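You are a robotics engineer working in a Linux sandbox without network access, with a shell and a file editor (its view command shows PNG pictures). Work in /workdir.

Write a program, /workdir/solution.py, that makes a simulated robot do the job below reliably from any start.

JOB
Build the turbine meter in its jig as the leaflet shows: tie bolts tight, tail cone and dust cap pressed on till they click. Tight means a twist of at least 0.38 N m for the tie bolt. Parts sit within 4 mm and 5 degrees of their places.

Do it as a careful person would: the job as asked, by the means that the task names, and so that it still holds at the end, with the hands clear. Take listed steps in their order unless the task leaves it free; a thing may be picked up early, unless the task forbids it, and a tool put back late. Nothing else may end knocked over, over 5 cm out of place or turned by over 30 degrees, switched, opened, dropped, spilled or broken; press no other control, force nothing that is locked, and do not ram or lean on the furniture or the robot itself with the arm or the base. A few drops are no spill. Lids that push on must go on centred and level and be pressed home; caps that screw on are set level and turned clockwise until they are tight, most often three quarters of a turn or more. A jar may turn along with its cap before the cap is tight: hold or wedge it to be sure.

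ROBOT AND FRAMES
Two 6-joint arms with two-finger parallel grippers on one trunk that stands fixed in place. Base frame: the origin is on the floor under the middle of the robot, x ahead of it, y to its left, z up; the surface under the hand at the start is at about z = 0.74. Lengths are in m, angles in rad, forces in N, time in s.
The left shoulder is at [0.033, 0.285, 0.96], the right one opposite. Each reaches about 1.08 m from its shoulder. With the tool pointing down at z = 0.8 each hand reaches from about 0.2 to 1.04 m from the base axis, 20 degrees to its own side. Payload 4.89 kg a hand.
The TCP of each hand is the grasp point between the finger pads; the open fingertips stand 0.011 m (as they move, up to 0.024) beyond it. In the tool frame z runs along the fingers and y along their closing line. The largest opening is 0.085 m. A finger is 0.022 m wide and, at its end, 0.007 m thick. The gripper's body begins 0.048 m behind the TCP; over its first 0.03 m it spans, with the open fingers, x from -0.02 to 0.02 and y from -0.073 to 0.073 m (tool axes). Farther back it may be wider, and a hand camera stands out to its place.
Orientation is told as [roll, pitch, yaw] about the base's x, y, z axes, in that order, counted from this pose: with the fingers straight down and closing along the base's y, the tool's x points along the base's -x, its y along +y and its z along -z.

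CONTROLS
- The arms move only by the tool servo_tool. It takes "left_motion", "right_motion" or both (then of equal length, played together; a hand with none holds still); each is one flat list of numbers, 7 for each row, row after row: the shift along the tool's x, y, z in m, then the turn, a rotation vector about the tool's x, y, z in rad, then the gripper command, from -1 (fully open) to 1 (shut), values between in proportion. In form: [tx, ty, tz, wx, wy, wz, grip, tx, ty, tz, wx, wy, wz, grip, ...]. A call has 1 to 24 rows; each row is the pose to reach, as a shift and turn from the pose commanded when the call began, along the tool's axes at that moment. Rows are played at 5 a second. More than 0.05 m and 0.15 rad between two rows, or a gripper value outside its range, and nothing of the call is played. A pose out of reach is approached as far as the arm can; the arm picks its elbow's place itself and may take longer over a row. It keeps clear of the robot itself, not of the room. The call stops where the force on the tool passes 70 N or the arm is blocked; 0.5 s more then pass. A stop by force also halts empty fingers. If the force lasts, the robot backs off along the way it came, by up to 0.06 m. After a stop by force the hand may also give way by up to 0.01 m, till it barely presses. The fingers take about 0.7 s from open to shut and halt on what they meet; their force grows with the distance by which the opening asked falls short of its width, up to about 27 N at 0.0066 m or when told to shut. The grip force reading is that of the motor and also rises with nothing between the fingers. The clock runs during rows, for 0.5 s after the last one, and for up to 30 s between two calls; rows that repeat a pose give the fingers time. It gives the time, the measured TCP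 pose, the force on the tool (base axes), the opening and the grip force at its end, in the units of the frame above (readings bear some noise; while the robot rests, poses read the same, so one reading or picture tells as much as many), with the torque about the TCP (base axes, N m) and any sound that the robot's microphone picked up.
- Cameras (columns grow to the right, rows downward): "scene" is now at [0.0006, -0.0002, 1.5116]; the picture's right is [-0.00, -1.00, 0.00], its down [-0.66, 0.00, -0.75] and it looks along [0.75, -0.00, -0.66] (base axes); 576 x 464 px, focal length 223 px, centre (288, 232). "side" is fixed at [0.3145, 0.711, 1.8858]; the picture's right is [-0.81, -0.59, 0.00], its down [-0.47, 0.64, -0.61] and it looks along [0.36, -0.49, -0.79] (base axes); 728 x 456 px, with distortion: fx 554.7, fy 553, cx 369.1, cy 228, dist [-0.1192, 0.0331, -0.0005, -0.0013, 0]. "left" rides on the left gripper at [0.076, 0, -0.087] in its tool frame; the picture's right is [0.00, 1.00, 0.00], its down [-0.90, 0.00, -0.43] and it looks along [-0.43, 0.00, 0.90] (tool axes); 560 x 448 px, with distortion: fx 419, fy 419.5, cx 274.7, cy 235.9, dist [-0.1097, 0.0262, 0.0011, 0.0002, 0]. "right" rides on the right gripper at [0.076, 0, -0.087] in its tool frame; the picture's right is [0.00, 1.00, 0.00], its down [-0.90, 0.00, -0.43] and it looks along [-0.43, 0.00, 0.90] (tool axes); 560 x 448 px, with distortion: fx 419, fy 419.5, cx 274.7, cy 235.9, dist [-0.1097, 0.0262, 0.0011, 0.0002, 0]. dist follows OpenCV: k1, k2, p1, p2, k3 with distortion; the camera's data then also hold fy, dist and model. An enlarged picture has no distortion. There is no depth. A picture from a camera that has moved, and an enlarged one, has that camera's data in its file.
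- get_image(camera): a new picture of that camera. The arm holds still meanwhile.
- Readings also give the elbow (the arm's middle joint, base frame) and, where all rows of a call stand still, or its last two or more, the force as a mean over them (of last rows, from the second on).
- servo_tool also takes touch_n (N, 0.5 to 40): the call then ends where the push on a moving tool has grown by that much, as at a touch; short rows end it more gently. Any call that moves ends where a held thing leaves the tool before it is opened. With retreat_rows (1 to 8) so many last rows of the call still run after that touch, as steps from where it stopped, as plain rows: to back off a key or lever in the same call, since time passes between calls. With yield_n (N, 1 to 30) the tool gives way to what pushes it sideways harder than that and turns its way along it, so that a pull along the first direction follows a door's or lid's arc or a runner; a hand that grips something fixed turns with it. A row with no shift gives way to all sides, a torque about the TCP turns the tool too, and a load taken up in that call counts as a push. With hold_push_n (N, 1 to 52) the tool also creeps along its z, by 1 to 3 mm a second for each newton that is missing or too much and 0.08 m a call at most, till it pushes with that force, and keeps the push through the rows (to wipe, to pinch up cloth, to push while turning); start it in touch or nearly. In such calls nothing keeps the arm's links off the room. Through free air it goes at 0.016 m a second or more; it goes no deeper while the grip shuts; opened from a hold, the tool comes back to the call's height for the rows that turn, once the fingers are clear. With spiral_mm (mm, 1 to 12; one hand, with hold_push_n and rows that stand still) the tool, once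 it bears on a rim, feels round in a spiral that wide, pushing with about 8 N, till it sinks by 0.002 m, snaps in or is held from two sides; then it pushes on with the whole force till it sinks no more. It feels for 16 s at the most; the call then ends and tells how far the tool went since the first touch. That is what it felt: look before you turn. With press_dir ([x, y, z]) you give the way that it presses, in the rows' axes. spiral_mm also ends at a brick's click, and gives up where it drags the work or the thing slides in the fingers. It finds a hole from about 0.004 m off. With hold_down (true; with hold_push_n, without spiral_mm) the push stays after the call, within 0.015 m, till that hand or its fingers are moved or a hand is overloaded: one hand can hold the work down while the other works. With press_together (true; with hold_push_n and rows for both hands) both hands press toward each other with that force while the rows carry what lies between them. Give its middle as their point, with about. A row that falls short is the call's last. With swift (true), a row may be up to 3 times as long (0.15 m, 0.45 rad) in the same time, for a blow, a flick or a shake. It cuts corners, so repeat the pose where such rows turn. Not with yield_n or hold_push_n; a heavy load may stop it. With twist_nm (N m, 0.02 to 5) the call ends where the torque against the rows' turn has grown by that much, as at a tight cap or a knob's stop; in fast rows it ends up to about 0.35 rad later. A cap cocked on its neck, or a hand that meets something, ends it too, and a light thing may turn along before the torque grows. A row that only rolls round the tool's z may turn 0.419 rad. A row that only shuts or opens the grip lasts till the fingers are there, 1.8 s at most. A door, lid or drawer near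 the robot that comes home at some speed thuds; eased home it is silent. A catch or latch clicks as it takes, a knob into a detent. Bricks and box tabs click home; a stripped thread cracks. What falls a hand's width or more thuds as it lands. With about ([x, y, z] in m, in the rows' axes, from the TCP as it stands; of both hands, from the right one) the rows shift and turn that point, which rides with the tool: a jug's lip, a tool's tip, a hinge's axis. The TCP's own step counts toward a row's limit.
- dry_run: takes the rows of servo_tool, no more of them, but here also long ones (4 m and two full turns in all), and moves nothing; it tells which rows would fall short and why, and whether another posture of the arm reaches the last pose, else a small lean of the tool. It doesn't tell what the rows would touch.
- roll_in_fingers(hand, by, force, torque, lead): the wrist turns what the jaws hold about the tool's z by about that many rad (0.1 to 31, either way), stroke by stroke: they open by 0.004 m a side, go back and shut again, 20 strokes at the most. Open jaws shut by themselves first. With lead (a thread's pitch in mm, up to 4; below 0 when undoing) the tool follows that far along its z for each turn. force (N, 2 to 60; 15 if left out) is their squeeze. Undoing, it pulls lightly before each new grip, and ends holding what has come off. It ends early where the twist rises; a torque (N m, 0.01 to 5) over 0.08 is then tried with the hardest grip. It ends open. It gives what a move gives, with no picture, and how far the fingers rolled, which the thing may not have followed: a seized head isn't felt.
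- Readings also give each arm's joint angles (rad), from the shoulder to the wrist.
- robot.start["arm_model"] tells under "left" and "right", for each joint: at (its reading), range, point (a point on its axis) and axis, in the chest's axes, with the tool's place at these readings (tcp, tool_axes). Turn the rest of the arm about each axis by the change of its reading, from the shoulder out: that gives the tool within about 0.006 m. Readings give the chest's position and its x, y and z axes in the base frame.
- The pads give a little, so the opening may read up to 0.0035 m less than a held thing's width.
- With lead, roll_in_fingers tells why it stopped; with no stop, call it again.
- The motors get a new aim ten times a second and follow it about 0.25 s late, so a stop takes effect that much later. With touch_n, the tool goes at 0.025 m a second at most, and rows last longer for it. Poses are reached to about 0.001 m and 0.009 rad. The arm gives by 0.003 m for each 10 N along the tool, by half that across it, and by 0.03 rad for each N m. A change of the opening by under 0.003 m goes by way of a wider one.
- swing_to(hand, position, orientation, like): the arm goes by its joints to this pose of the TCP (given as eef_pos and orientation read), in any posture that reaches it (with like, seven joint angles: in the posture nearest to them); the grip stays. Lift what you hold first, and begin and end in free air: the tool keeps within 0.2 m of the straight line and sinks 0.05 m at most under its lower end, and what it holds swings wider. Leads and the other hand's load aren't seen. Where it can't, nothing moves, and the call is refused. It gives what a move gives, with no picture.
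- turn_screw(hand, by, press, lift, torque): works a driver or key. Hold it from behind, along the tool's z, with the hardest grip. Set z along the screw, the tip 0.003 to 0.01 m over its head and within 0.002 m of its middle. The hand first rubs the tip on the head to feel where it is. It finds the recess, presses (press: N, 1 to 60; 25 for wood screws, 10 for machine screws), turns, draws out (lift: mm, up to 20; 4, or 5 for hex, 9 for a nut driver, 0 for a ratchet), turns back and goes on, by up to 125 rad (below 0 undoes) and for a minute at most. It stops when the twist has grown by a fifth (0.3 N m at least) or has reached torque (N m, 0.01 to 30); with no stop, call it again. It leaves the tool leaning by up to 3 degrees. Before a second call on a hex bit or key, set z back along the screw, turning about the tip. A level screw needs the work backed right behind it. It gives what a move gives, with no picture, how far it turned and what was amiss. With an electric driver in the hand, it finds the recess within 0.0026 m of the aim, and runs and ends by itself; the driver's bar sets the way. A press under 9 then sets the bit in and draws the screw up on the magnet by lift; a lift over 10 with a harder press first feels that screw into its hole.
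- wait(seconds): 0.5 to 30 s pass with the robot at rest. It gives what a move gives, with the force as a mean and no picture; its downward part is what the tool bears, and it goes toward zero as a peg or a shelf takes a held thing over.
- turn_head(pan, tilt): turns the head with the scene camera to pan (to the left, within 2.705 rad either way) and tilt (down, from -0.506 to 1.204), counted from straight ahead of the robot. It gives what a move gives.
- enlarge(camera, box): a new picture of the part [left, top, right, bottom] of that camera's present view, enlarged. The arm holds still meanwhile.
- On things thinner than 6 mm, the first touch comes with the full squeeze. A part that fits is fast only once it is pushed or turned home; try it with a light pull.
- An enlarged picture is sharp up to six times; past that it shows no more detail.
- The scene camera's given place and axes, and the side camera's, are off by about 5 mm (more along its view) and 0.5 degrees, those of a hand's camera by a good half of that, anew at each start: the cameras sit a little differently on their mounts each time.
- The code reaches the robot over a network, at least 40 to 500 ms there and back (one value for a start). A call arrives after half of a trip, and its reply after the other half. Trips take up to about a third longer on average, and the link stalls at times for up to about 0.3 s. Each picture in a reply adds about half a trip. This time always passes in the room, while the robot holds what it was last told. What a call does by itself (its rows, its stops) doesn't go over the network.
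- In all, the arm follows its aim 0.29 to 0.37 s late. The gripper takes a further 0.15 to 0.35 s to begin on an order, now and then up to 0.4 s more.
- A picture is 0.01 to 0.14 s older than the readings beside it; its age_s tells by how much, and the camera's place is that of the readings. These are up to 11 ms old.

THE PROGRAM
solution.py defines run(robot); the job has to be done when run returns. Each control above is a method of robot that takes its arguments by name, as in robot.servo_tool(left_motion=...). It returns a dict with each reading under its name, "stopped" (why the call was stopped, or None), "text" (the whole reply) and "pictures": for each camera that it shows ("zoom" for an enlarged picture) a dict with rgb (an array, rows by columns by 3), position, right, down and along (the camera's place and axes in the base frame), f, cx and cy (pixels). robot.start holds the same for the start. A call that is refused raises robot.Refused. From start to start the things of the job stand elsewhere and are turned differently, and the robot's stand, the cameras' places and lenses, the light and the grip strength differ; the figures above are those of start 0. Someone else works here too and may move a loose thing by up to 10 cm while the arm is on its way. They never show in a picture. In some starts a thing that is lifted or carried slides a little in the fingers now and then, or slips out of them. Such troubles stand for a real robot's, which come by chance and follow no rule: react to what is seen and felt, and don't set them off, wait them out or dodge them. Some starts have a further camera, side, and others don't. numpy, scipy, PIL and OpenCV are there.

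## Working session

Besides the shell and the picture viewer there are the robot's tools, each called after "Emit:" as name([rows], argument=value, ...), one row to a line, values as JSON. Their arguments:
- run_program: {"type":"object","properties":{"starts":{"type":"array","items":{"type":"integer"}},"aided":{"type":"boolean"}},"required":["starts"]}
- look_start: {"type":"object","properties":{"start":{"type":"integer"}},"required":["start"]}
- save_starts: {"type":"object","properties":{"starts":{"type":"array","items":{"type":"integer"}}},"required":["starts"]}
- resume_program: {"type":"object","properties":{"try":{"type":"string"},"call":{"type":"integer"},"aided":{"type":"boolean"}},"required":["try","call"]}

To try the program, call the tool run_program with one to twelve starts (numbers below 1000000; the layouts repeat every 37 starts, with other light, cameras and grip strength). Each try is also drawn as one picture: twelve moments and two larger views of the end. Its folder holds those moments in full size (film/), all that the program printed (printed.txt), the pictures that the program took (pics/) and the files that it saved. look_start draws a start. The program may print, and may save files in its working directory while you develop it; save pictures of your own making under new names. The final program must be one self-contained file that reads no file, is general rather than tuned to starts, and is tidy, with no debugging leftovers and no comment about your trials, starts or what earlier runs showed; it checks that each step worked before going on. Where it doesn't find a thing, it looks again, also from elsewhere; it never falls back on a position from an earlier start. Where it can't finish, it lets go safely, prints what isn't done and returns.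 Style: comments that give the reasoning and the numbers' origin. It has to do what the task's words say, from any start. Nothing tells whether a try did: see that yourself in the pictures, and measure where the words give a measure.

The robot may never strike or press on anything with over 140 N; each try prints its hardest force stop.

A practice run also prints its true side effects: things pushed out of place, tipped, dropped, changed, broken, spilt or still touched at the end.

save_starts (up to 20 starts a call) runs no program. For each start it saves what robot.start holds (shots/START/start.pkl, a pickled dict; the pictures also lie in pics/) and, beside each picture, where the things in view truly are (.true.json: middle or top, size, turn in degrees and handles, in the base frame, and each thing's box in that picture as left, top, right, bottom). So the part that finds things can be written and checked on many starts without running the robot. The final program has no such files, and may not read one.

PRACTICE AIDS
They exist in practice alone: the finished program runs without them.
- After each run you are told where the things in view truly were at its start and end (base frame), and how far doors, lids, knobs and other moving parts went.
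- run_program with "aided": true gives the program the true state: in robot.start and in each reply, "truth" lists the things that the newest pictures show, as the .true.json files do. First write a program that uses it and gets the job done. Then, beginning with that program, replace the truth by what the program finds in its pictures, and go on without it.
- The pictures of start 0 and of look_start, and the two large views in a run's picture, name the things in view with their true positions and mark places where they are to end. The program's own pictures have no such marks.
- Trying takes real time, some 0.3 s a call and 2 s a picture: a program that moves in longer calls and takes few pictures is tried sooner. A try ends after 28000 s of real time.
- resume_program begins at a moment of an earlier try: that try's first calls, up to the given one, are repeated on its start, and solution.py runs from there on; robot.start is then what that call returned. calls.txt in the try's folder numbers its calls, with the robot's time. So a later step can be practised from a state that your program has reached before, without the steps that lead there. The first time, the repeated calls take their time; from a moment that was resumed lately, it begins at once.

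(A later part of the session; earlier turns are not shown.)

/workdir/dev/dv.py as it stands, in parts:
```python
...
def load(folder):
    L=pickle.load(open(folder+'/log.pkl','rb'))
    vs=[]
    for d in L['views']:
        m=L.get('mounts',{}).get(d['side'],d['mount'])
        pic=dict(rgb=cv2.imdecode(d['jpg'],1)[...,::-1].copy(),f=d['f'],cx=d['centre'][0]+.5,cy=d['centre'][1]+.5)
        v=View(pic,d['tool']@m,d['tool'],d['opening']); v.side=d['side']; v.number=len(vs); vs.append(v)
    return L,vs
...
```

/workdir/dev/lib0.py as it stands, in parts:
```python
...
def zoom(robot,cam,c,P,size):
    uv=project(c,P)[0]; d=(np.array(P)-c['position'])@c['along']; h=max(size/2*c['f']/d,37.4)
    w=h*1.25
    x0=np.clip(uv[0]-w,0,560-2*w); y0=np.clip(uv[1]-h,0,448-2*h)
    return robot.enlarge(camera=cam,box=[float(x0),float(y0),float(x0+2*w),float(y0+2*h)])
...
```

Emit:
run_program(starts=[109,89,75,76,78,80,83,85,87,90,93,94])

```text
start 109: the program ran to its end; ended at 2516 s after 1051 calls; force stops 0; side effects: none; picture: runs/026_start109/film.png
truly, at the start (base frame, m): green gasket middle [0.705, 0.155, 0.759], turned -90.0 degrees; green gasket middle [0.705, 0.073, 0.759], turned -90.0 degrees; green gasket middle [0.787, 0.155, 0.759], turned -90.0 degrees; green gasket middle [0.787, 0.073, 0.759], turned -90.0 degrees; inlet spool middle [0.729, 0.38, 0.76], turned 72.0 degrees; flow straightener middle [1.032, 0.209, 0.755], turned 93.0 degrees; shaft carrier middle [0.667, -0.002, 0.78], turned 103.0 degrees; ball bearing middle [0.782, -0.196, 0.752], turned 52.0 degrees; ball bearing middle [0.755, -0.333, 0.752], turned 27.0 degrees; rotor middle [0.687, -0.083, 0.755], turned 111.0 degrees; clear housing middle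 [0.769, -0.27, 0.778], turned 169.0 degrees; pick-up collar middle [0.799, -0.481, 0.747], turned -106.0 degrees; outlet flange middle [0.895, 0.304, 0.766], turned 157.0 degrees; tail cone middle [0.892, 0.148, 0.757], turned -177.0 degrees; tie bolt middle [0.835, -0.28, 0.817], turned -90.0 degrees; tie bolt middle [0.835, -0.325, 0.817], turned -90.0 degrees
truly, at the end (base frame, m): green gasket middle [0.786, -0.046, 0.816], turned -105.0 degrees; green gasket middle [0.785, -0.045, 0.764], turned -91.0 degrees; green gasket middle [0.786, -0.046, 0.87], turned -105.0 degrees; green gasket middle [0.785, -0.045, 0.798], turned -89.0 degrees; inlet spool middle [0.785, -0.045, 0.786], turned 42.0 degrees; flow straightener middle [0.786, -0.046, 0.791], turned 98.0 degrees; shaft carrier middle [0.786, -0.046, 0.832], turned 179.0 degrees; ball bearing middle [0.786, -0.046, 0.83], turned 36.0 degrees; ball bearing middle [0.786, -0.046, 0.852], turned 0.0 degrees; rotor middle [0.786, -0.046, 0.841], turned 110.0 degrees; clear housing middle [0.786, -0.046, 0.848], turned 169.0 degrees; pick-up collar middle [0.775, -0.045, 0.835], turned -90.0 degrees; outlet flange middle [0.78, -0.055, 0.89], turned 149.0 degrees; tail cone middle [0.786, -0.046, 0.865], turned 168.0 degrees; tie bolt middle [0.828, -0.045, 0.823], turned -64.0 degrees; tie bolt middle [0.764, -0.008, 0.823], turned -82.0 degrees
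The turbine meter is built.

start 89: the program ran to its end; ended at 2646 s after 1293 calls; force stops 0; side effects: none; picture: runs/026_start89/film.png
truly, at the start (base frame, m): green gasket middle [0.805, 0.105, 0.759], turned -90.0 degrees; green gasket middle [0.805, 0.023, 0.759], turned -90.0 degrees; green gasket middle [0.887, 0.105, 0.759], turned -90.0 degrees; green gasket middle [0.887, 0.023, 0.759], turned -90.0 degrees; inlet spool middle [0.777, 0.202, 0.768], turned 136.0 degrees; flow straightener middle [0.797, -0.081, 0.763], turned 157.0 degrees; shaft carrier middle [0.879, 0.174, 0.78], turned 171.0 degrees; ball bearing middle [1.007, -0.232, 0.752], turned 7.0 degrees; ball bearing middle [0.746, 0.002, 0.744], turned -43.0 degrees; rotor middle [1.03, -0.057, 0.755], turned 125.0 degrees; clear housing middle [0.791, -0.321, 0.778], turned 96.0 degrees; pick-up collar middle [0.946, -0.514, 0.747], turned 125.0 degrees; outlet flange middle [0.83, 0.316, 0.761], turned -85.0 degrees; tail cone middle [0.745, 0.099, 0.749], turned -161.0 degrees; tie bolt middle [0.935, -0.33, 0.817], turned -90.0 degrees; tie bolt middle [0.935, -0.375, 0.817], turned -90.0 degrees
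truly, at the end (base frame, m): green gasket middle [0.886, -0.097, 0.816], turned -106.0 degrees; green gasket middle [0.885, -0.096, 0.764], turned -90.0 degrees; green gasket middle [0.887, -0.096, 0.87], turned -104.0 degrees; green gasket middle [0.886, -0.096, 0.798], turned -106.0 degrees; inlet spool middle [0.885, -0.096, 0.786], turned 121.0 degrees; flow straightener middle [0.886, -0.096, 0.791], turned 159.0 degrees; shaft carrier middle [0.886, -0.096, 0.832], turned 146.0 degrees; ball bearing middle [0.886, -0.096, 0.852], turned 26.0 degrees; ball bearing middle [0.886, -0.096, 0.83], turned -131.0 degrees; rotor middle [0.886, -0.096, 0.841], turned 94.0 degrees; clear housing middle [0.886, -0.096, 0.848], turned 110.0 degrees; pick-up collar middle [0.876, -0.097, 0.835], turned -88.0 degrees; outlet flange middle [0.897, -0.096, 0.89], turned -91.0 degrees; tail cone middle [0.886, -0.096, 0.865], turned 108.0 degrees; tie bolt middle [0.928, -0.096, 0.823], turned -67.0 degrees; tie bolt middle [0.864, -0.058, 0.823], turned -101.0 degrees
the shaft carrier is not where it was seen
the right arm was stopped on its way: stopped in row 3 (right hand): the held thing left the tool
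no grasp suits the hex key
the hex key seems out of reach, and needs another look
no grasp suits the hex key
the hex key slipped out of the fingers
the right arm was stopped on its way: stopped in row 1 (right hand): the held thing left the tool
The turbine meter is built.

start 75: the program ran to its end; ended at 3138 s after 1463 calls; force stops 0; side effects: none; picture: runs/026_start75/film.png
truly, at the start (base frame, m): green gasket middle [0.755, 0.205, 0.759], turned -90.0 degrees; green gasket middle [0.755, 0.123, 0.759], turned -90.0 degrees; green gasket middle [0.837, 0.205, 0.759], turned -90.0 degrees; green gasket middle [0.837, 0.123, 0.759], turned -90.0 degrees; inlet spool middle [0.759, 0.338, 0.768], turned -109.0 degrees; flow straightener middle [0.903, -0.178, 0.763], turned -177.0 degrees; shaft carrier middle [0.846, 0.409, 0.772], turned 84.0 degrees; ball bearing middle [0.767, -0.047, 0.752], turned 65.0 degrees; ball bearing middle [0.966, -0.029, 0.752], turned -56.0 degrees; rotor middle [0.763, 0.026, 0.755], turned 3.0 degrees; clear housing middle [0.752, -0.171, 0.778], turned -102.0 degrees; pick-up collar middle [0.821, -0.303, 0.755], turned 152.0 degrees; outlet flange middle [0.956, 0.152, 0.766], turned -111.0 degrees; tail cone middle [0.812, -0.214, 0.757], turned 135.0 degrees; tie bolt middle [0.885, -0.23, 0.817], turned -90.0 degrees; tie bolt middle [0.885, -0.275, 0.817], turned -90.0 degrees
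truly, at the end (base frame, m): green gasket middle [0.834, 0.006, 0.816], turned -107.0 degrees; green gasket middle [0.835, 0.005, 0.764], turned -106.0 degrees; green gasket middle [0.835, 0.006, 0.87], turned 4.0 degrees; green gasket middle [0.834, 0.006, 0.798], turned -107.0 degrees; inlet spool middle [0.835, 0.005, 0.786], turned -136.0 degrees; flow straightener middle [0.835, 0.005, 0.791], turned -108.0 degrees; shaft carrier middle [0.834, 0.005, 0.832], turned 120.0 degrees; ball bearing middle [0.834, 0.005, 0.83], turned 48.0 degrees; ball bearing middle [0.834, 0.005, 0.852], turned -59.0 degrees; rotor middle [0.834, 0.005, 0.841], turned 0.0 degrees; clear housing middle [0.834, 0.005, 0.848], turned -90.0 degrees; pick-up collar middle [0.824, 0.006, 0.835], turned -92.0 degrees; outlet flange middle [0.845, 0.006, 0.89], turned -91.0 degrees; tail cone middle [0.834, 0.005, 0.865], turned 163.0 degrees; tie bolt middle [0.878, 0.005, 0.823], turned -82.0 degrees; tie bolt middle [0.814, 0.043, 0.823], turned -20.0 degrees
the clear housing slipped out of the fingers
the left arm was stopped on its way: stopped in row 9 (left hand): the held thing left the tool
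the gasket is not where it was seen
the left arm was stopped on its way: stopped in row 11 (left hand): the held thing left the tool
the gasket is not where it was seen
the left arm was stopped on its way: stopped in row 8 (left hand): the held thing left the tool
the right arm was stopped on its way: stopped in row 22 (right hand): the held thing left the tool
no grasp suits the hex key
no grasp suits the hex key
the right arm was stopped on its way: stopped in row 23 (right hand): the held thing left the tool
The turbine meter is built.

start 76: the program ran to its end; ended at 2093 s after 967 calls; force stops 0; side effects: none; picture: runs/026_start76/film.png
truly, at the start (base frame, m): green gasket middle [0.755, 0.105, 0.759], turned -90.0 degrees; green gasket middle [0.755, 0.023, 0.759], turned -90.0 degrees; green gasket middle [0.837, 0.105, 0.759], turned -90.0 degrees; green gasket middle [0.837, 0.023, 0.759], turned -90.0 degrees; inlet spool middle [0.922, 0.043, 0.768], turned 69.0 degrees; flow straightener middle [0.745, -0.111, 0.763], turned -39.0 degrees; shaft carrier middle [0.783, 0.291, 0.776], turned -45.0 degrees; ball bearing middle [0.961, -0.24, 0.752], turned 40.0 degrees; ball bearing middle [0.814, -0.234, 0.752], turned 122.0 degrees; rotor middle [0.88, -0.279, 0.755], turned -85.0 degrees; clear housing middle [0.725, -0.297, 0.778], turned -168.0 degrees; pick-up collar middle [0.774, -0.503, 0.747], turned -157.0 degrees; outlet flange middle [0.939, 0.29, 0.763], turned -87.0 degrees; tail cone middle [0.912, 0.102, 0.757], turned -114.0 degrees; tie bolt middle [0.885, -0.33, 0.817], turned -90.0 degrees; tie bolt middle [0.885, -0.375, 0.817], turned -90.0 degrees
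truly, at the end (base frame, m): green gasket middle [0.835, -0.096, 0.816], turned -106.0 degrees; green gasket middle [0.835, -0.095, 0.764], turned -105.0 degrees; green gasket middle [0.834, -0.096, 0.87], turned -106.0 degrees; green gasket middle [0.835, -0.096, 0.798], turned -90.0 degrees; inlet spool middle [0.835, -0.095, 0.786], turned 53.0 degrees; flow straightener middle [0.835, -0.096, 0.791], turned -41.0 degrees; shaft carrier middle [0.835, -0.096, 0.832], turned -91.0 degrees; ball bearing middle [0.835, -0.096, 0.83], turned 98.0 degrees; ball bearing middle [0.835, -0.096, 0.852], turned 137.0 degrees; rotor middle [0.835, -0.096, 0.841], turned -39.0 degrees; clear housing middle [0.835, -0.096, 0.848], turned -153.0 degrees; pick-up collar middle [0.824, -0.097, 0.835], turned -90.0 degrees; outlet flange middle [0.846, -0.096, 0.89], turned -91.0 degrees; tail cone middle [0.835, -0.096, 0.865], turned -132.0 degrees; tie bolt middle [0.878, -0.096, 0.823], turned -80.0 degrees; tie bolt middle [0.814, -0.057, 0.823], turned -94.0 degrees
The turbine meter is built.

start 78: the program ran to its end; ended at 2993 s after 1264 calls; force stops 0; side effects: none; picture: runs/026_start78/film.png
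truly, at the start (base frame, m): green gasket middle [0.755, 0.205, 0.759], turned -90.0 degrees; green gasket middle [0.755, 0.123, 0.759], turned -90.0 degrees; green gasket middle [0.837, 0.205, 0.759], turned -90.0 degrees; green gasket middle [0.837, 0.123, 0.759], turned -90.0 degrees; inlet spool middle [0.689, 0.288, 0.765], turned 33.0 degrees; flow straightener middle [0.99, -0.037, 0.763], turned 4.0 degrees; shaft carrier middle [0.913, 0.125, 0.78], turned 49.0 degrees; ball bearing middle [0.99, 0.216, 0.752], turned -142.0 degrees; ball bearing middle [0.822, -0.138, 0.752], turned -167.0 degrees; rotor middle [0.834, -0.227, 0.755], turned 26.0 degrees; clear housing middle [0.909, -0.421, 0.77], turned 18.0 degrees; pick-up collar middle [0.735, -0.021, 0.755], turned 60.0 degrees; outlet flange middle [0.842, 0.449, 0.758], turned -22.0 degrees; tail cone middle [0.738, -0.113, 0.757], turned 30.0 degrees; tie bolt middle [0.885, -0.23, 0.817], turned -90.0 degrees; tie bolt middle [0.885, -0.275, 0.817], turned -90.0 degrees
truly, at the end (base frame, m): green gasket middle [0.836, 0.005, 0.816], turned -105.0 degrees; green gasket middle [0.835, 0.005, 0.764], turned -106.0 degrees; green gasket middle [0.836, 0.006, 0.87], turned -105.0 degrees; green gasket middle [0.836, 0.005, 0.798], turned -105.0 degrees; inlet spool middle [0.835, 0.005, 0.786], turned 17.0 degrees; flow straightener middle [0.835, 0.006, 0.791], turned 4.0 degrees; shaft carrier middle [0.835, 0.006, 0.832], turned 34.0 degrees; ball bearing middle [0.835, 0.006, 0.852], turned -158.0 degrees; ball bearing middle [0.835, 0.006, 0.83], turned -151.0 degrees; rotor middle [0.835, 0.006, 0.841], turned 39.0 degrees; clear housing middle [0.836, 0.006, 0.848], turned 47.0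 degrees; pick-up collar middle [0.825, 0.006, 0.835], turned -92.0 degrees; outlet flange middle [0.846, 0.005, 0.89], turned -91.0 degrees; tail cone middle [0.835, 0.006, 0.865], turned 44.0 degrees; tie bolt middle [0.878, 0.004, 0.823], turned -58.0 degrees; tie bolt middle [0.814, 0.043, 0.823], turned -26.0 degrees
the fingers didn't get the bearing
the tie bolt slipped out of the fingers
the right arm was stopped on its way: stopped in row 7 (right hand): the held thing left the tool
no grasp suits the hex key
The turbine meter is built.

start 80: the program ran to its end; ended at 2299 s after 1055 calls; force stops 0; side effects: none; picture: runs/026_start80/film.png
truly, at the start (base frame, m): green gasket middle [0.705, 0.155, 0.759], turned -90.0 degrees; green gasket middle [0.705, 0.073, 0.759], turned -90.0 degrees; green gasket middle [0.787, 0.155, 0.759], turned -90.0 degrees; green gasket middle [0.787, 0.073, 0.759], turned -90.0 degrees; inlet spool middle [0.676, 0.384, 0.76], turned 107.0 degrees; flow straightener middle [0.68, -0.076, 0.763], turned 15.0 degrees; shaft carrier middle [0.778, 0.337, 0.776], turned 80.0 degrees; ball bearing middle [0.624, 0.045, 0.744], turned 42.0 degrees; ball bearing middle [0.626, 0.141, 0.744], turned 120.0 degrees; rotor middle [0.893, -0.177, 0.755], turned 65.0 degrees; clear housing middle [0.691, -0.16, 0.778], turned 132.0 degrees; pick-up collar middle [0.716, -0.423, 0.751], turned -55.0 degrees; outlet flange middle [0.897, 0.118, 0.766], turned -23.0 degrees; tail cone middle [0.659, -0.284, 0.757], turned -176.0 degrees; tie bolt middle [0.835, -0.28, 0.817], turned -90.0 degrees; tie bolt middle [0.835, -0.325, 0.817], turned -90.0 degrees
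truly, at the end (base frame, m): green gasket middle [0.785, -0.046, 0.816], turned -105.0 degrees; green gasket middle [0.785, -0.046, 0.764], turned -105.0 degrees; green gasket middle [0.785, -0.044, 0.87], turned -105.0 degrees; green gasket middle [0.785, -0.046, 0.798], turned -90.0 degrees; inlet spool middle [0.785, -0.046, 0.786], turned 106.0 degrees; flow straightener middle [0.785, -0.046, 0.791], turned 15.0 degrees; shaft carrier middle [0.785, -0.045, 0.832], turned 36.0 degrees; ball bearing middle [0.785, -0.045, 0.852], turned 24.0 degrees; ball bearing middle [0.785, -0.045, 0.83], turned 90.0 degrees; rotor middle [0.785, -0.045, 0.841], turned 80.0 degrees; clear housing middle [0.785, -0.045, 0.848], turned 147.0 degrees; pick-up collar middle [0.775, -0.045, 0.835], turned -91.0 degrees; outlet flange middle [0.795, -0.045, 0.89], turned -90.0 degrees; tie bolt middle [0.828, -0.046, 0.823], turned -64.0 degrees; tie bolt middle [0.764, -0.008, 0.823], turned -84.0 degrees; tie bolt middle [0.764, -0.083, 0.823], turned -68.0 degrees
the inlet spool is not where it was seen
The turbine meter is built.

start 83: the program ran to its end; ended at 2265 s after 1105 calls; force stops 0; side effects: none; picture: runs/026_start83/film.png
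truly, at the start (base frame, m): green gasket middle [0.755, 0.205, 0.759], turned -90.0 degrees; green gasket middle [0.755, 0.123, 0.759], turned -90.0 degrees; green gasket middle [0.837, 0.205, 0.759], turned -90.0 degrees; green gasket middle [0.837, 0.123, 0.759], turned -90.0 degrees; inlet spool middle [0.825, 0.388, 0.764], turned -26.0 degrees; flow straightener middle [0.747, -0.099, 0.763], turned -138.0 degrees; shaft carrier middle [0.848, 0.29, 0.78], turned 77.0 degrees; ball bearing middle [0.844, -0.231, 0.752], turned -146.0 degrees; ball bearing middle [0.673, 0.183, 0.744], turned 158.0 degrees; rotor middle [0.978, 0.04, 0.755], turned 6.0 degrees; clear housing middle [0.916, -0.418, 0.77], turned 115.0 degrees; pick-up collar middle [0.742, -0.279, 0.755], turned 103.0 degrees; outlet flange middle [0.982, 0.315, 0.766], turned -31.0 degrees; tail cone middle [1.0, 0.167, 0.757], turned 138.0 degrees; tie bolt middle [0.885, -0.23, 0.817], turned -90.0 degrees; tie bolt middle [0.885, -0.275, 0.817], turned -90.0 degrees
truly, at the end (base frame, m): green gasket middle [0.834, 0.004, 0.816], turned -105.0 degrees; green gasket middle [0.835, 0.005, 0.764], turned -106.0 degrees; green gasket middle [0.835, 0.004, 0.87], turned -106.0 degrees; green gasket middle [0.835, 0.005, 0.798], turned -105.0 degrees; inlet spool middle [0.835, 0.005, 0.786], turned -58.0 degrees; flow straightener middle [0.835, 0.005, 0.791], turned -136.0 degrees; shaft carrier middle [0.835, 0.005, 0.832], turned 136.0 degrees; ball bearing middle [0.835, 0.004, 0.83], turned -131.0 degrees; ball bearing middle [0.835, 0.004, 0.852], turned 142.0 degrees; rotor middle [0.835, 0.005, 0.841], turned 9.0 degrees; clear housing middle [0.835, 0.004, 0.848], turned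 145.0 degrees; pick-up collar middle [0.825, 0.004, 0.835], turned -91.0 degrees; outlet flange middle [0.845, 0.004, 0.89], turned -91.0 degrees; tail cone middle [0.835, 0.004, 0.865], turned 137.0 degrees; tie bolt middle [0.878, 0.005, 0.823], turned -80.0 degrees; tie bolt middle [0.814, 0.043, 0.823], turned -18.0 degrees
The turbine meter is built.

start 85: the program ran to its end; ended at 2010 s after 911 calls; force stops 0; side effects: none; picture: runs/026_start85/film.png
truly, at the start (base frame, m): green gasket middle [0.705, 0.055, 0.759], turned -90.0 degrees; green gasket middle [0.705, -0.027, 0.759], turned -90.0 degrees; green gasket middle [0.787, 0.055, 0.759], turned -90.0 degrees; green gasket middle [0.787, -0.027, 0.759], turned -90.0 degrees; inlet spool middle [0.806, 0.23, 0.765], turned 176.0 degrees; flow straightener middle [0.855, -0.236, 0.763], turned 76.0 degrees; shaft carrier middle [0.887, 0.091, 0.78], turned 133.0 degrees; ball bearing middle [0.779, -0.372, 0.752], turned 151.0 degrees; ball bearing middle [0.824, 0.107, 0.752], turned 138.0 degrees; rotor middle [0.915, -0.107, 0.755], turned 88.0 degrees; clear housing middle [0.66, -0.364, 0.778], turned -170.0 degrees; pick-up collar middle [0.686, -0.489, 0.755], turned -41.0 degrees; outlet flange middle [0.938, 0.21, 0.766], turned 60.0 degrees; tail cone middle [0.69, -0.09, 0.757], turned 68.0 degrees; tie bolt middle [0.835, -0.38, 0.817], turned -90.0 degrees; tie bolt middle [0.835, -0.425, 0.817], turned -90.0 degrees
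truly, at the end (base frame, m): green gasket middle [0.785, -0.144, 0.816], turned -104.0 degrees; green gasket middle [0.785, -0.145, 0.764], turned -104.0 degrees; green gasket middle [0.785, -0.143, 0.87], turned -105.0 degrees; green gasket middle [0.785, -0.145, 0.798], turned -105.0 degrees; inlet spool middle [0.785, -0.145, 0.786], turned 146.0 degrees; flow straightener middle [0.785, -0.145, 0.791], turned 77.0 degrees; shaft carrier middle [0.785, -0.144, 0.832], turned 118.0 degrees; ball bearing middle [0.785, -0.144, 0.83], turned -149.0 degrees; ball bearing middle [0.785, -0.144, 0.852], turned 109.0 degrees; rotor middle [0.785, -0.144, 0.841], turned 91.0 degrees; clear housing middle [0.785, -0.144, 0.848], turned -155.0 degrees; pick-up collar middle [0.775, -0.144, 0.835], turned -89.0 degrees; outlet flange middle [0.78, -0.135, 0.89], turned 29.0 degrees; tail cone middle [0.785, -0.144, 0.865], turned 78.0 degrees; tie bolt middle [0.828, -0.146, 0.823], turned -69.0 degrees; tie bolt middle [0.764, -0.107, 0.823], turned -87.0 degrees
the fingers didn't get the tail cone
The turbine meter is built.

start 87: the program ran to its end; ended at 2107 s after 1023 calls; force stops 0; side effects: none; picture: runs/026_start87/film.png
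truly, at the start (base frame, m): green gasket middle [0.705, 0.105, 0.759], turned -90.0 degrees; green gasket middle [0.705, 0.023, 0.759], turned -90.0 degrees; green gasket middle [0.787, 0.105, 0.759], turned -90.0 degrees; green gasket middle [0.787, 0.023, 0.759], turned -90.0 degrees; inlet spool middle [0.647, 0.222, 0.767], turned 88.0 degrees; flow straightener middle [0.74, -0.273, 0.763], turned -12.0 degrees; shaft carrier middle [0.747, 0.235, 0.78], turned 38.0 degrees; ball bearing middle [0.848, -0.286, 0.752], turned 74.0 degrees; ball bearing middle [0.945, -0.249, 0.752], turned 124.0 degrees; rotor middle [0.753, -0.343, 0.755], turned -35.0 degrees; clear housing middle [0.67, -0.393, 0.778], turned -54.0 degrees; pick-up collar middle [0.778, -0.521, 0.747], turned 105.0 degrees; outlet flange middle [0.915, 0.217, 0.766], turned -178.0 degrees; tail cone middle [0.635, -0.26, 0.749], turned -173.0 degrees; tie bolt middle [0.835, -0.33, 0.817], turned -90.0 degrees; tie bolt middle [0.835, -0.375, 0.817], turned -90.0 degrees
truly, at the end (base frame, m): green gasket middle [0.786, -0.095, 0.816], turned -104.0 degrees; green gasket middle [0.786, -0.096, 0.764], turned -104.0 degrees; green gasket middle [0.787, -0.095, 0.87], turned -107.0 degrees; green gasket middle [0.785, -0.095, 0.798], turned -92.0 degrees; inlet spool middle [0.786, -0.095, 0.786], turned 58.0 degrees; flow straightener middle [0.786, -0.095, 0.791], turned 4.0 degrees; shaft carrier middle [0.786, -0.095, 0.832], turned 23.0 degrees; ball bearing middle [0.786, -0.095, 0.83], turned 59.0 degrees; ball bearing middle [0.786, -0.095, 0.852], turned 134.0 degrees; rotor middle [0.787, -0.095, 0.841], turned -9.0 degrees; clear housing middle [0.787, -0.095, 0.848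], turned -24.0 degrees; pick-up collar middle [0.776, -0.096, 0.835], turned -89.0 degrees; outlet flange middle [0.781, -0.104, 0.89], turned 150.0 degrees; tail cone middle [0.786, -0.095, 0.865], turned -157.0 degrees; tie bolt middle [0.829, -0.095, 0.823], turned -70.0 degrees; tie bolt middle [0.764, -0.058, 0.823], turned -86.0 degrees
the right arm was stopped on its way: stopped in row 12 (right hand): the held thing left the tool
The turbine meter is built.

start 90: the program ran to its end; ended at 2183 s after 962 calls; force stops 0; side effects: none; picture: runs/026_start90/film.png
truly, at the start (base frame, m): green gasket middle [0.705, 0.155, 0.759], turned -90.0 degrees; green gasket middle [0.705, 0.073, 0.759], turned -90.0 degrees; green gasket middle [0.787, 0.155, 0.759], turned -90.0 degrees; green gasket middle [0.787, 0.073, 0.759], turned -90.0 degrees; inlet spool middle [0.669, 0.26, 0.768], turned 2.0 degrees; flow straightener middle [0.946, 0.193, 0.763], turned -89.0 degrees; shaft carrier middle [0.975, 0.349, 0.772], turned -50.0 degrees; ball bearing middle [0.622, 0.013, 0.744], turned -138.0 degrees; ball bearing middle [0.669, -0.049, 0.752], turned 100.0 degrees; rotor middle [0.779, -0.257, 0.755], turned 167.0 degrees; clear housing middle [0.66, -0.284, 0.778], turned -9.0 degrees; pick-up collar middle [0.709, -0.401, 0.755], turned 25.0 degrees; outlet flange middle [0.811, 0.244, 0.766], turned 93.0 degrees; tail cone middle [0.626, -0.203, 0.749], turned -69.0 degrees; tie bolt middle [0.835, -0.28, 0.817], turned -90.0 degrees; tie bolt middle [0.835, -0.325, 0.817], turned -90.0 degrees
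truly, at the end (base frame, m): green gasket middle [0.785, -0.046, 0.816], turned -105.0 degrees; green gasket middle [0.785, -0.046, 0.764], turned -106.0 degrees; green gasket middle [0.786, -0.046, 0.87], turned -105.0 degrees; green gasket middle [0.785, -0.046, 0.798], turned -90.0 degrees; inlet spool middle [0.785, -0.046, 0.786], turned -29.0 degrees; flow straightener middle [0.785, -0.046, 0.791], turned -100.0 degrees; shaft carrier middle [0.785, -0.046, 0.832], turned -51.0 degrees; ball bearing middle [0.785, -0.046, 0.852], turned -141.0 degrees; ball bearing middle [0.785, -0.046, 0.83], turned 117.0 degrees; rotor middle [0.785, -0.046, 0.841], turned -164.0 degrees; clear housing middle [0.785, -0.046, 0.848], turned 5.0 degrees; pick-up collar middle [0.775, -0.046, 0.835], turned -90.0 degrees; outlet flange middle [0.78, -0.036, 0.89], turned 29.0 degrees; tail cone middle [0.785, -0.046, 0.865], turned -54.0 degrees; tie bolt middle [0.828, -0.046, 0.823], turned -65.0 degrees; tie bolt middle [0.764, -0.008, 0.823], turned -8.0 degrees
The turbine meter is built.

start 93: the program ran to its end; ended at 2740 s after 1218 calls; force stops 0; side effects: none; picture: runs/026_start93/film.png
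truly, at the start (base frame, m): green gasket middle [0.705, 0.155, 0.759], turned -90.0 degrees; green gasket middle [0.705, 0.073, 0.759], turned -90.0 degrees; green gasket middle [0.787, 0.155, 0.759], turned -90.0 degrees; green gasket middle [0.787, 0.073, 0.759], turned -90.0 degrees; inlet spool middle [0.716, 0.386, 0.76], turned 25.0 degrees; flow straightener middle [0.906, 0.1, 0.763], turned -147.0 degrees; shaft carrier middle [0.74, 0.292, 0.78], turned 142.0 degrees; ball bearing middle [0.726, 0.222, 0.752], turned -175.0 degrees; ball bearing middle [0.648, 0.187, 0.748], turned 89.0 degrees; rotor middle [0.753, -0.187, 0.755], turned 44.0 degrees; clear housing middle [0.692, -0.269, 0.778], turned 96.0 degrees; pick-up collar middle [0.758, -0.457, 0.747], turned 149.0 degrees; outlet flange middle [0.894, 0.256, 0.766], turned -144.0 degrees; tail cone middle [0.83, -0.219, 0.757], turned 174.0 degrees; tie bolt middle [0.835, -0.28, 0.817], turned -90.0 degrees; tie bolt middle [0.835, -0.325, 0.817], turned -90.0 degrees
truly, at the end (base frame, m): green gasket middle [0.785, -0.046, 0.816], turned -29.0 degrees; green gasket middle [0.785, -0.046, 0.764], turned -106.0 degrees; green gasket middle [0.786, -0.046, 0.87], turned -105.0 degrees; green gasket middle [0.786, -0.046, 0.798], turned -84.0 degrees; inlet spool middle [0.785, -0.046, 0.786], turned -7.0 degrees; flow straightener middle [0.785, -0.046, 0.791], turned -163.0 degrees; shaft carrier middle [0.785, -0.046, 0.832], turned -175.0 degrees; ball bearing middle [0.785, -0.046, 0.83], turned 172.0 degrees; ball bearing middle [0.785, -0.046, 0.852], turned 171.0 degrees; rotor middle [0.785, -0.046, 0.841], turned 57.0 degrees; clear housing middle [0.785, -0.046, 0.848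], turned 110.0 degrees; pick-up collar middle [0.775, -0.046, 0.835], turned -92.0 degrees; outlet flange middle [0.78, -0.055, 0.89], turned 149.0 degrees; tail cone middle [0.785, -0.046, 0.865], turned 142.0 degrees; tie bolt middle [0.828, -0.046, 0.823], turned -65.0 degrees; tie bolt middle [0.764, -0.008, 0.823], turned -10.0 degrees
The turbine meter is built.

start 94: the program ran to its end; ended at 1979 s after 986 calls; force stops 0; side effects: none; picture: runs/026_start94/film.png
truly, at the start (base frame, m): green gasket middle [0.755, 0.055, 0.759], turned -90.0 degrees; green gasket middle [0.755, -0.027, 0.759], turned -90.0 degrees; green gasket middle [0.837, 0.055, 0.759], turned -90.0 degrees; green gasket middle [0.837, -0.027, 0.759], turned -90.0 degrees; inlet spool middle [0.762, 0.307, 0.76], turned 57.0 degrees; flow straightener middle [0.767, 0.144, 0.763], turned -157.0 degrees; shaft carrier middle [0.86, 0.282, 0.772], turned -140.0 degrees; ball bearing middle [0.951, 0.051, 0.752], turned -141.0 degrees; ball bearing middle [0.708, -0.251, 0.752], turned -28.0 degrees; rotor middle [0.689, -0.01, 0.751], turned -90.0 degrees; clear housing middle [0.825, -0.24, 0.778], turned 13.0 degrees; pick-up collar middle [0.746, -0.42, 0.755], turned -136.0 degrees; outlet flange middle [1.028, 0.167, 0.763], turned -41.0 degrees; tail cone middle [0.89, -0.058, 0.757], turned -138.0 degrees; tie bolt middle [0.885, -0.38, 0.817], turned -90.0 degrees; tie bolt middle [0.885, -0.425, 0.817], turned -90.0 degrees
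truly, at the end (base frame, m): green gasket middle [0.835, -0.144, 0.816], turned -106.0 degrees; green gasket middle [0.835, -0.145, 0.764], turned -104.0 degrees; green gasket middle [0.835, -0.144, 0.87], turned -105.0 degrees; green gasket middle [0.835, -0.144, 0.798], turned -105.0 degrees; inlet spool middle [0.835, -0.145, 0.786], turned 26.0 degrees; flow straightener middle [0.835, -0.144, 0.791], turned -177.0 degrees; shaft carrier middle [0.835, -0.144, 0.832], turned -170.0 degrees; ball bearing middle [0.835, -0.144, 0.852], turned -158.0 degrees; rotor middle [0.835, -0.144, 0.841], turned -108.0 degrees; clear housing middle [0.835, -0.144, 0.848], turned -3.0 degrees; pick-up collar middle [0.824, -0.143, 0.835], turned -91.0 degrees; outlet flange middle [0.846, -0.144, 0.89], turned -91.0 degrees; tail cone middle [0.835, -0.144, 0.865], turned -139.0 degrees; tie bolt middle [0.878, -0.146, 0.823], turned -66.0 degrees; tie bolt middle [0.814, -0.108, 0.823], turned -94.0 degrees; tie bolt middle [0.813, -0.182, 0.823], turned -64.0 degrees
the tie bolt slipped out of the fingers
The turbine meter is built.
```

```bash
cd /workdir && ls runs/026_start109 runs/026_start109/film && ls runs/026_start109/pics | tail -12 && ls runs/026_start109/pics | wc -l && tail -n 5 runs/026_start109/calls.txt | cut -c1-300; for d in runs/026_*; do echo $d snaps=$(grep -c "snap\|click" $d/calls.txt) thuds=$(grep -c thud $d/calls.txt); done; cmp solution.py dev/final_B.py && echo same
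```

```text
runs/026_start109:
calls.txt
film
film.png
pics
printed.txt
solution.py

runs/026_start109/film:
00_0s.png
01_49s.png
02_114s.png
03_236s.png
04_381s.png
05_592s.png
06_822s.png
07_1015s.png
08_1252s.png
09_1706s.png
10_2101s.png
11_2516s.png
971_zoom.json
971_zoom.png
972_zoom.json
972_zoom.png
982_zoom.json
982_zoom.png
983_zoom.json
983_zoom.png
995_zoom.json
995_zoom.png
996_zoom.json
996_zoom.png
398
1047 2505.9 s servo_tool
1048 2507.6 s servo_tool
1049 2509.6 s servo_tool
1050 2510.0 s enlarge
1051 2515.3 s servo_tool
runs/026_start109 snaps=0 thuds=0
runs/026_start75 snaps=0 thuds=0
runs/026_start76 snaps=0 thuds=0
runs/026_start78 snaps=0 thuds=0
runs/026_start80 snaps=0 thuds=0
runs/026_start83 snaps=0 thuds=0
runs/026_start85 snaps=0 thuds=0
runs/026_start87 snaps=0 thuds=0
runs/026_start89 snaps=0 thuds=0
runs/026_start90 snaps=0 thuds=0
runs/026_start93 snaps=0 thuds=0
runs/026_start94 snaps=0 thuds=0
same
```

```bash
cd /workdir && python3 - <<'E'
import cv2,glob,numpy as np,os
S=[109,89,75,76,78,80,83,85,87,90,93,94]
ims=[]
for s in S:
    im=cv2.imread(f'runs/026_start{s}/film.png')[600:1000,710:1210].copy()
    cv2.putText(im,str(s),(5,25),0,.9,(0,0,255),2); ims.append(im)
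cv2.imwrite('pics/end_hand.png',np.vstack([np.hstack(ims[i:i+4]) for i in (0,4,8)]))
ims=[]
for s in S:
    im=cv2.imread(sorted(glob.glob(f'runs/026_start{s}/film/*.png'))[-1]); h,w=im.shape[:2]
    im=cv2.resize(im[int(h*.33):int(h*.62),int(w*.36):int(w*.76)],(500,290),interpolation=cv2.INTER_CUBIC)
    cv2.putText(im,str(s),(5,25),0,.9,(0,0,255),2); ims.append(im)
cv2.imwrite('pics/end_scene.png',np.vstack([np.hstack(ims[i:i+3]) for i in (0,3,6,9)]))
ims=[]
for s in S:
    P=sorted(glob.glob(f'runs/026_start{s}/pics/*.png'),key=lambda p:int(os.path.basename(p).split('_')[0]))
    im=cv2.resize(cv2.imread(P[-1]),(375,300)); cv2.putText(im,f'{s} {os.path.basename(P[-1])}',(5,25),0,.7,(0,0,255),2); ims.append(im)
cv2.imwrite('pics/end_last.png',np.vstack([np.hstack(ims[i:i+4]) for i in (0,4,8)]))
E
```

```text
(no output)
```

View /workdir/pics/end_scene.png

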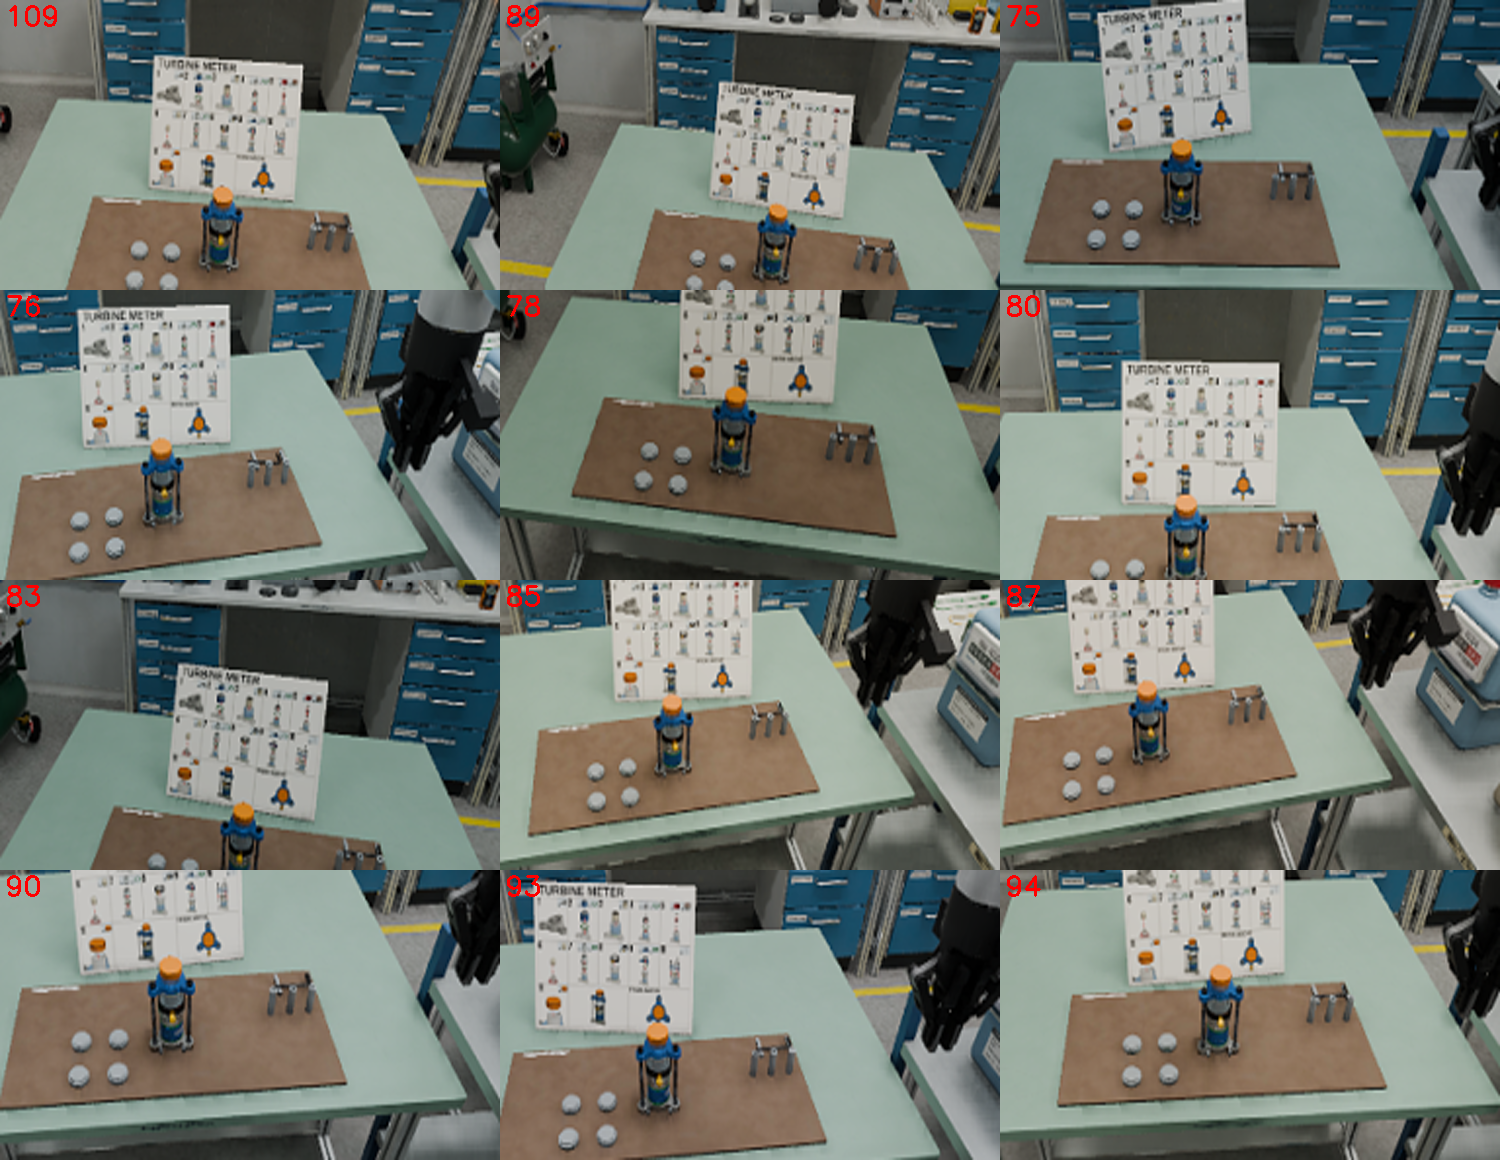

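View /workdir/pics/end_last.png

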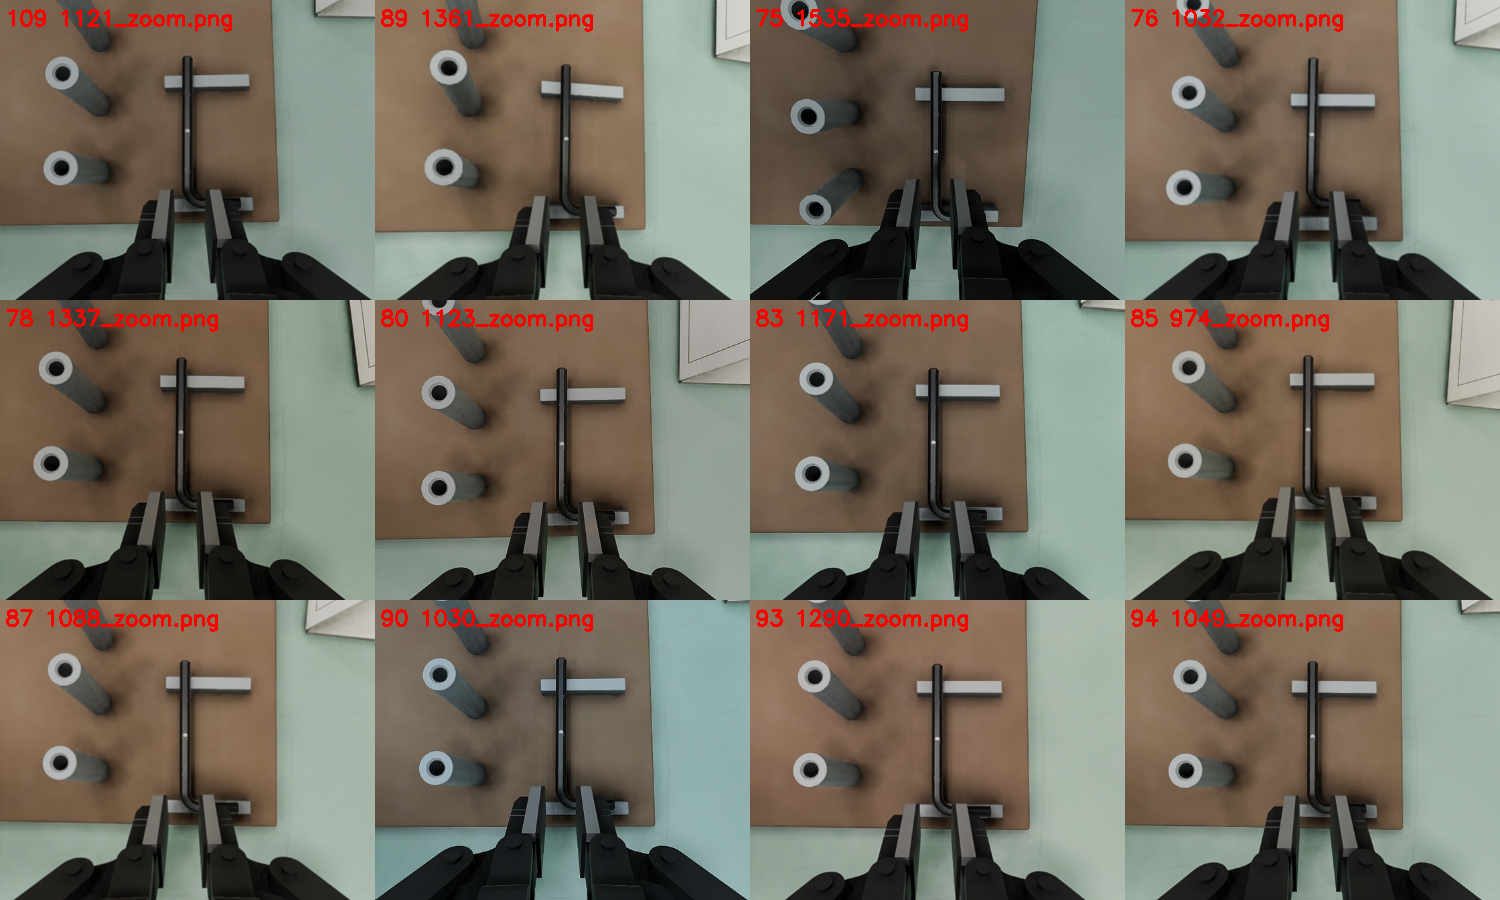

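```bash
cd /workdir && python3 - <<'E'
import cv2,glob,numpy as np,os,json
S={109:(.785,-.045),89:(.885,-.095),75:(.835,.005),76:(.835,-.095),78:(.835,.005),80:(.785,-.045),83:(.835,.005),85:(.785,-.145),87:(.785,-.095),90:(.785,-.045),93:(.785,-.045),94:(.835,-.145)}
ims=[]
for s,xy in S.items():
    P=sorted(glob.glob(f'runs/026_start{s}/pics/*zoom.png'),key=lambda p:int(os.path.basename(p).split('_')[0]))
    for p in P[::-1]:
        j=json.load(open(p[:-3]+'json')); e=np.array(j['position']); d=np.array([*xy,0.9])-e
        if np.linalg.norm(d)>0.35 and e[1]>xy[1]+0.2:
            u=j['f']*(d@j['right'])/(d@j['along'])+j['cx']; v=j['f']*(d@j['down'])/(d@j['along'])+j['cy']
            if 150<u<410 and 100<v<350 and j['f']/np.linalg.norm(d)>2800: break
    im=cv2.resize(cv2.imread(p)[::-1,::-1],(375,300)); cv2.putText(im,f'{s} {os.path.basename(p)}',(5,25),0,.7,(0,0,255),2); ims.append(im)
cv2.imwrite('pics/end_heads.png',np.vstack([np.hstack(ims[i:i+4]) for i in (0,4,8)]))
E
sed -n 1,40p solution.py; grep -n -i "start [0-9]\|trial\|earlier run\|debug\|open(\|pickle\|truth\|layout\|practice" solution.py; grep -n "print(" solution.py
```

```text
"""Builds the turbine meter in its jig, in the order of the leaflet.

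The head camera finds the board, the hand cameras find the parts on it. Each
part is measured by fitting the edges of its model to an enlarged picture three
times: where it lies, how it sits in the fingers, and where it has come to rest
on the stack. The last fit checks the step and gives the aim of the next one.

Lengths are in m and angles in rad, except in the tables of shapes (mm). A pose
is a 4 x 4 matrix. A part's frame has its origin in the middle of its foot and z
up along its axis.
"""
import collections
import functools
import itertools

import cv2
import numpy as np
from scipy.optimize import least_squares
from scipy.spatial.transform import Rotation

MM = 1e-3
DEG = np.pi / 180
UP = np.array([0.0, 0.0, 1.0])
TOOL_DOWN = np.diag([-1.0, 1.0, -1.0])  # the tool's axes at orientation [0, 0, 0]


class Stuck(Exception):
    """The job can't go on."""


class Trouble(Exception):
    """An attempt did not work; the text says what was seen or felt."""


class Awkward(Trouble):
    """The part is at hand, but can't go to its place as it lies or is held."""


# --------------------------------------------------------------------------
# Poses
124:def best_of(trials):
126:    return max(trials, key=lambda trial: trial[0])
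744:            trial = nudged(tool, np.r_[0, 0, 0, angle * axis], pivot)
745:            if self.posture(trial)[0] >= 0:
746:                return trial
1174:    for _, _, place, view in sorted(upright, key=lambda trial: -trial[0]):
1252:        trials = [sighted(views, shape, pose(point - axes @ shape.middle, axes), doubt, grain)
1254:        trials.sort(key=lambda trial: 3 * part.discord(views[0], trial[1]) - trial[0])
1255:        return [rated(frame, wide) for _, frame in trials[:count]]
1302:    trials = [view.slide(shape, way, 0.01, whole=False) for way in [known] * int(not level) + ways]
1305:                    for _, frame in sorted(trials, key=lambda trial: -trial[0])[:3])[1]
1336:        trial = refine([view], shape, frame, (5 * MM, 5 * MM, 1.5 * MM, 0.02, 0.1, 0.1), axes)
1337:        if trial[0] > best[0] + 0.02:
1338:            best = trial
2005:                print(trouble)
2320:                print(trouble)
2414:        print(f"Stopped: {reason}. Not done: {'; '.join(what for what, _ in todo)}.")
2418:        print(f"The hands are not clear: {reason}.")
2420:        print("The turbine meter is built.")
```

View /workdir/pics/end_heads.png

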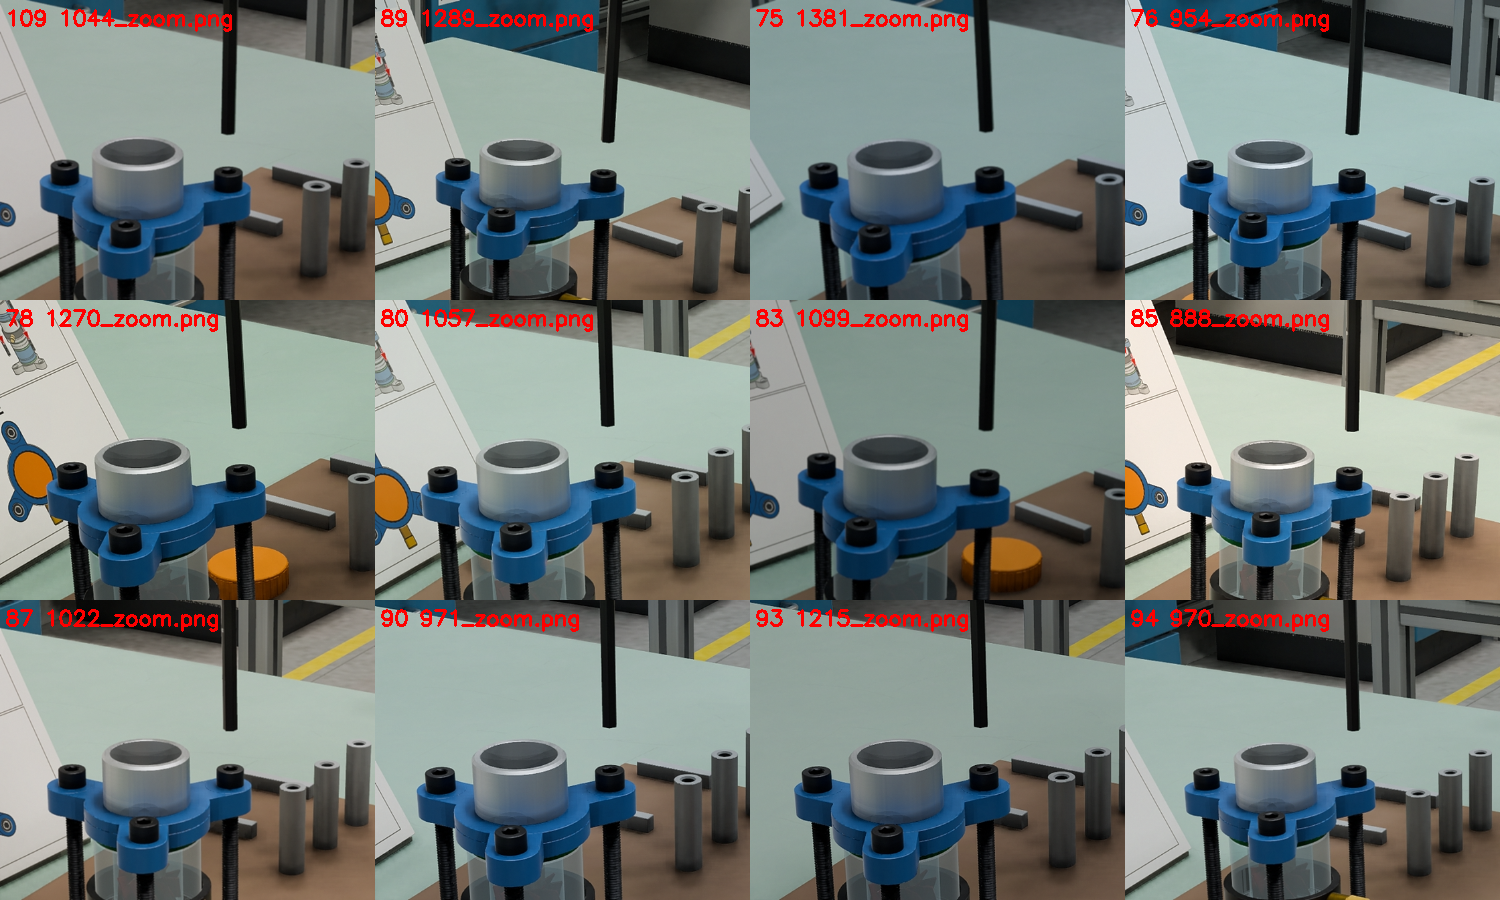

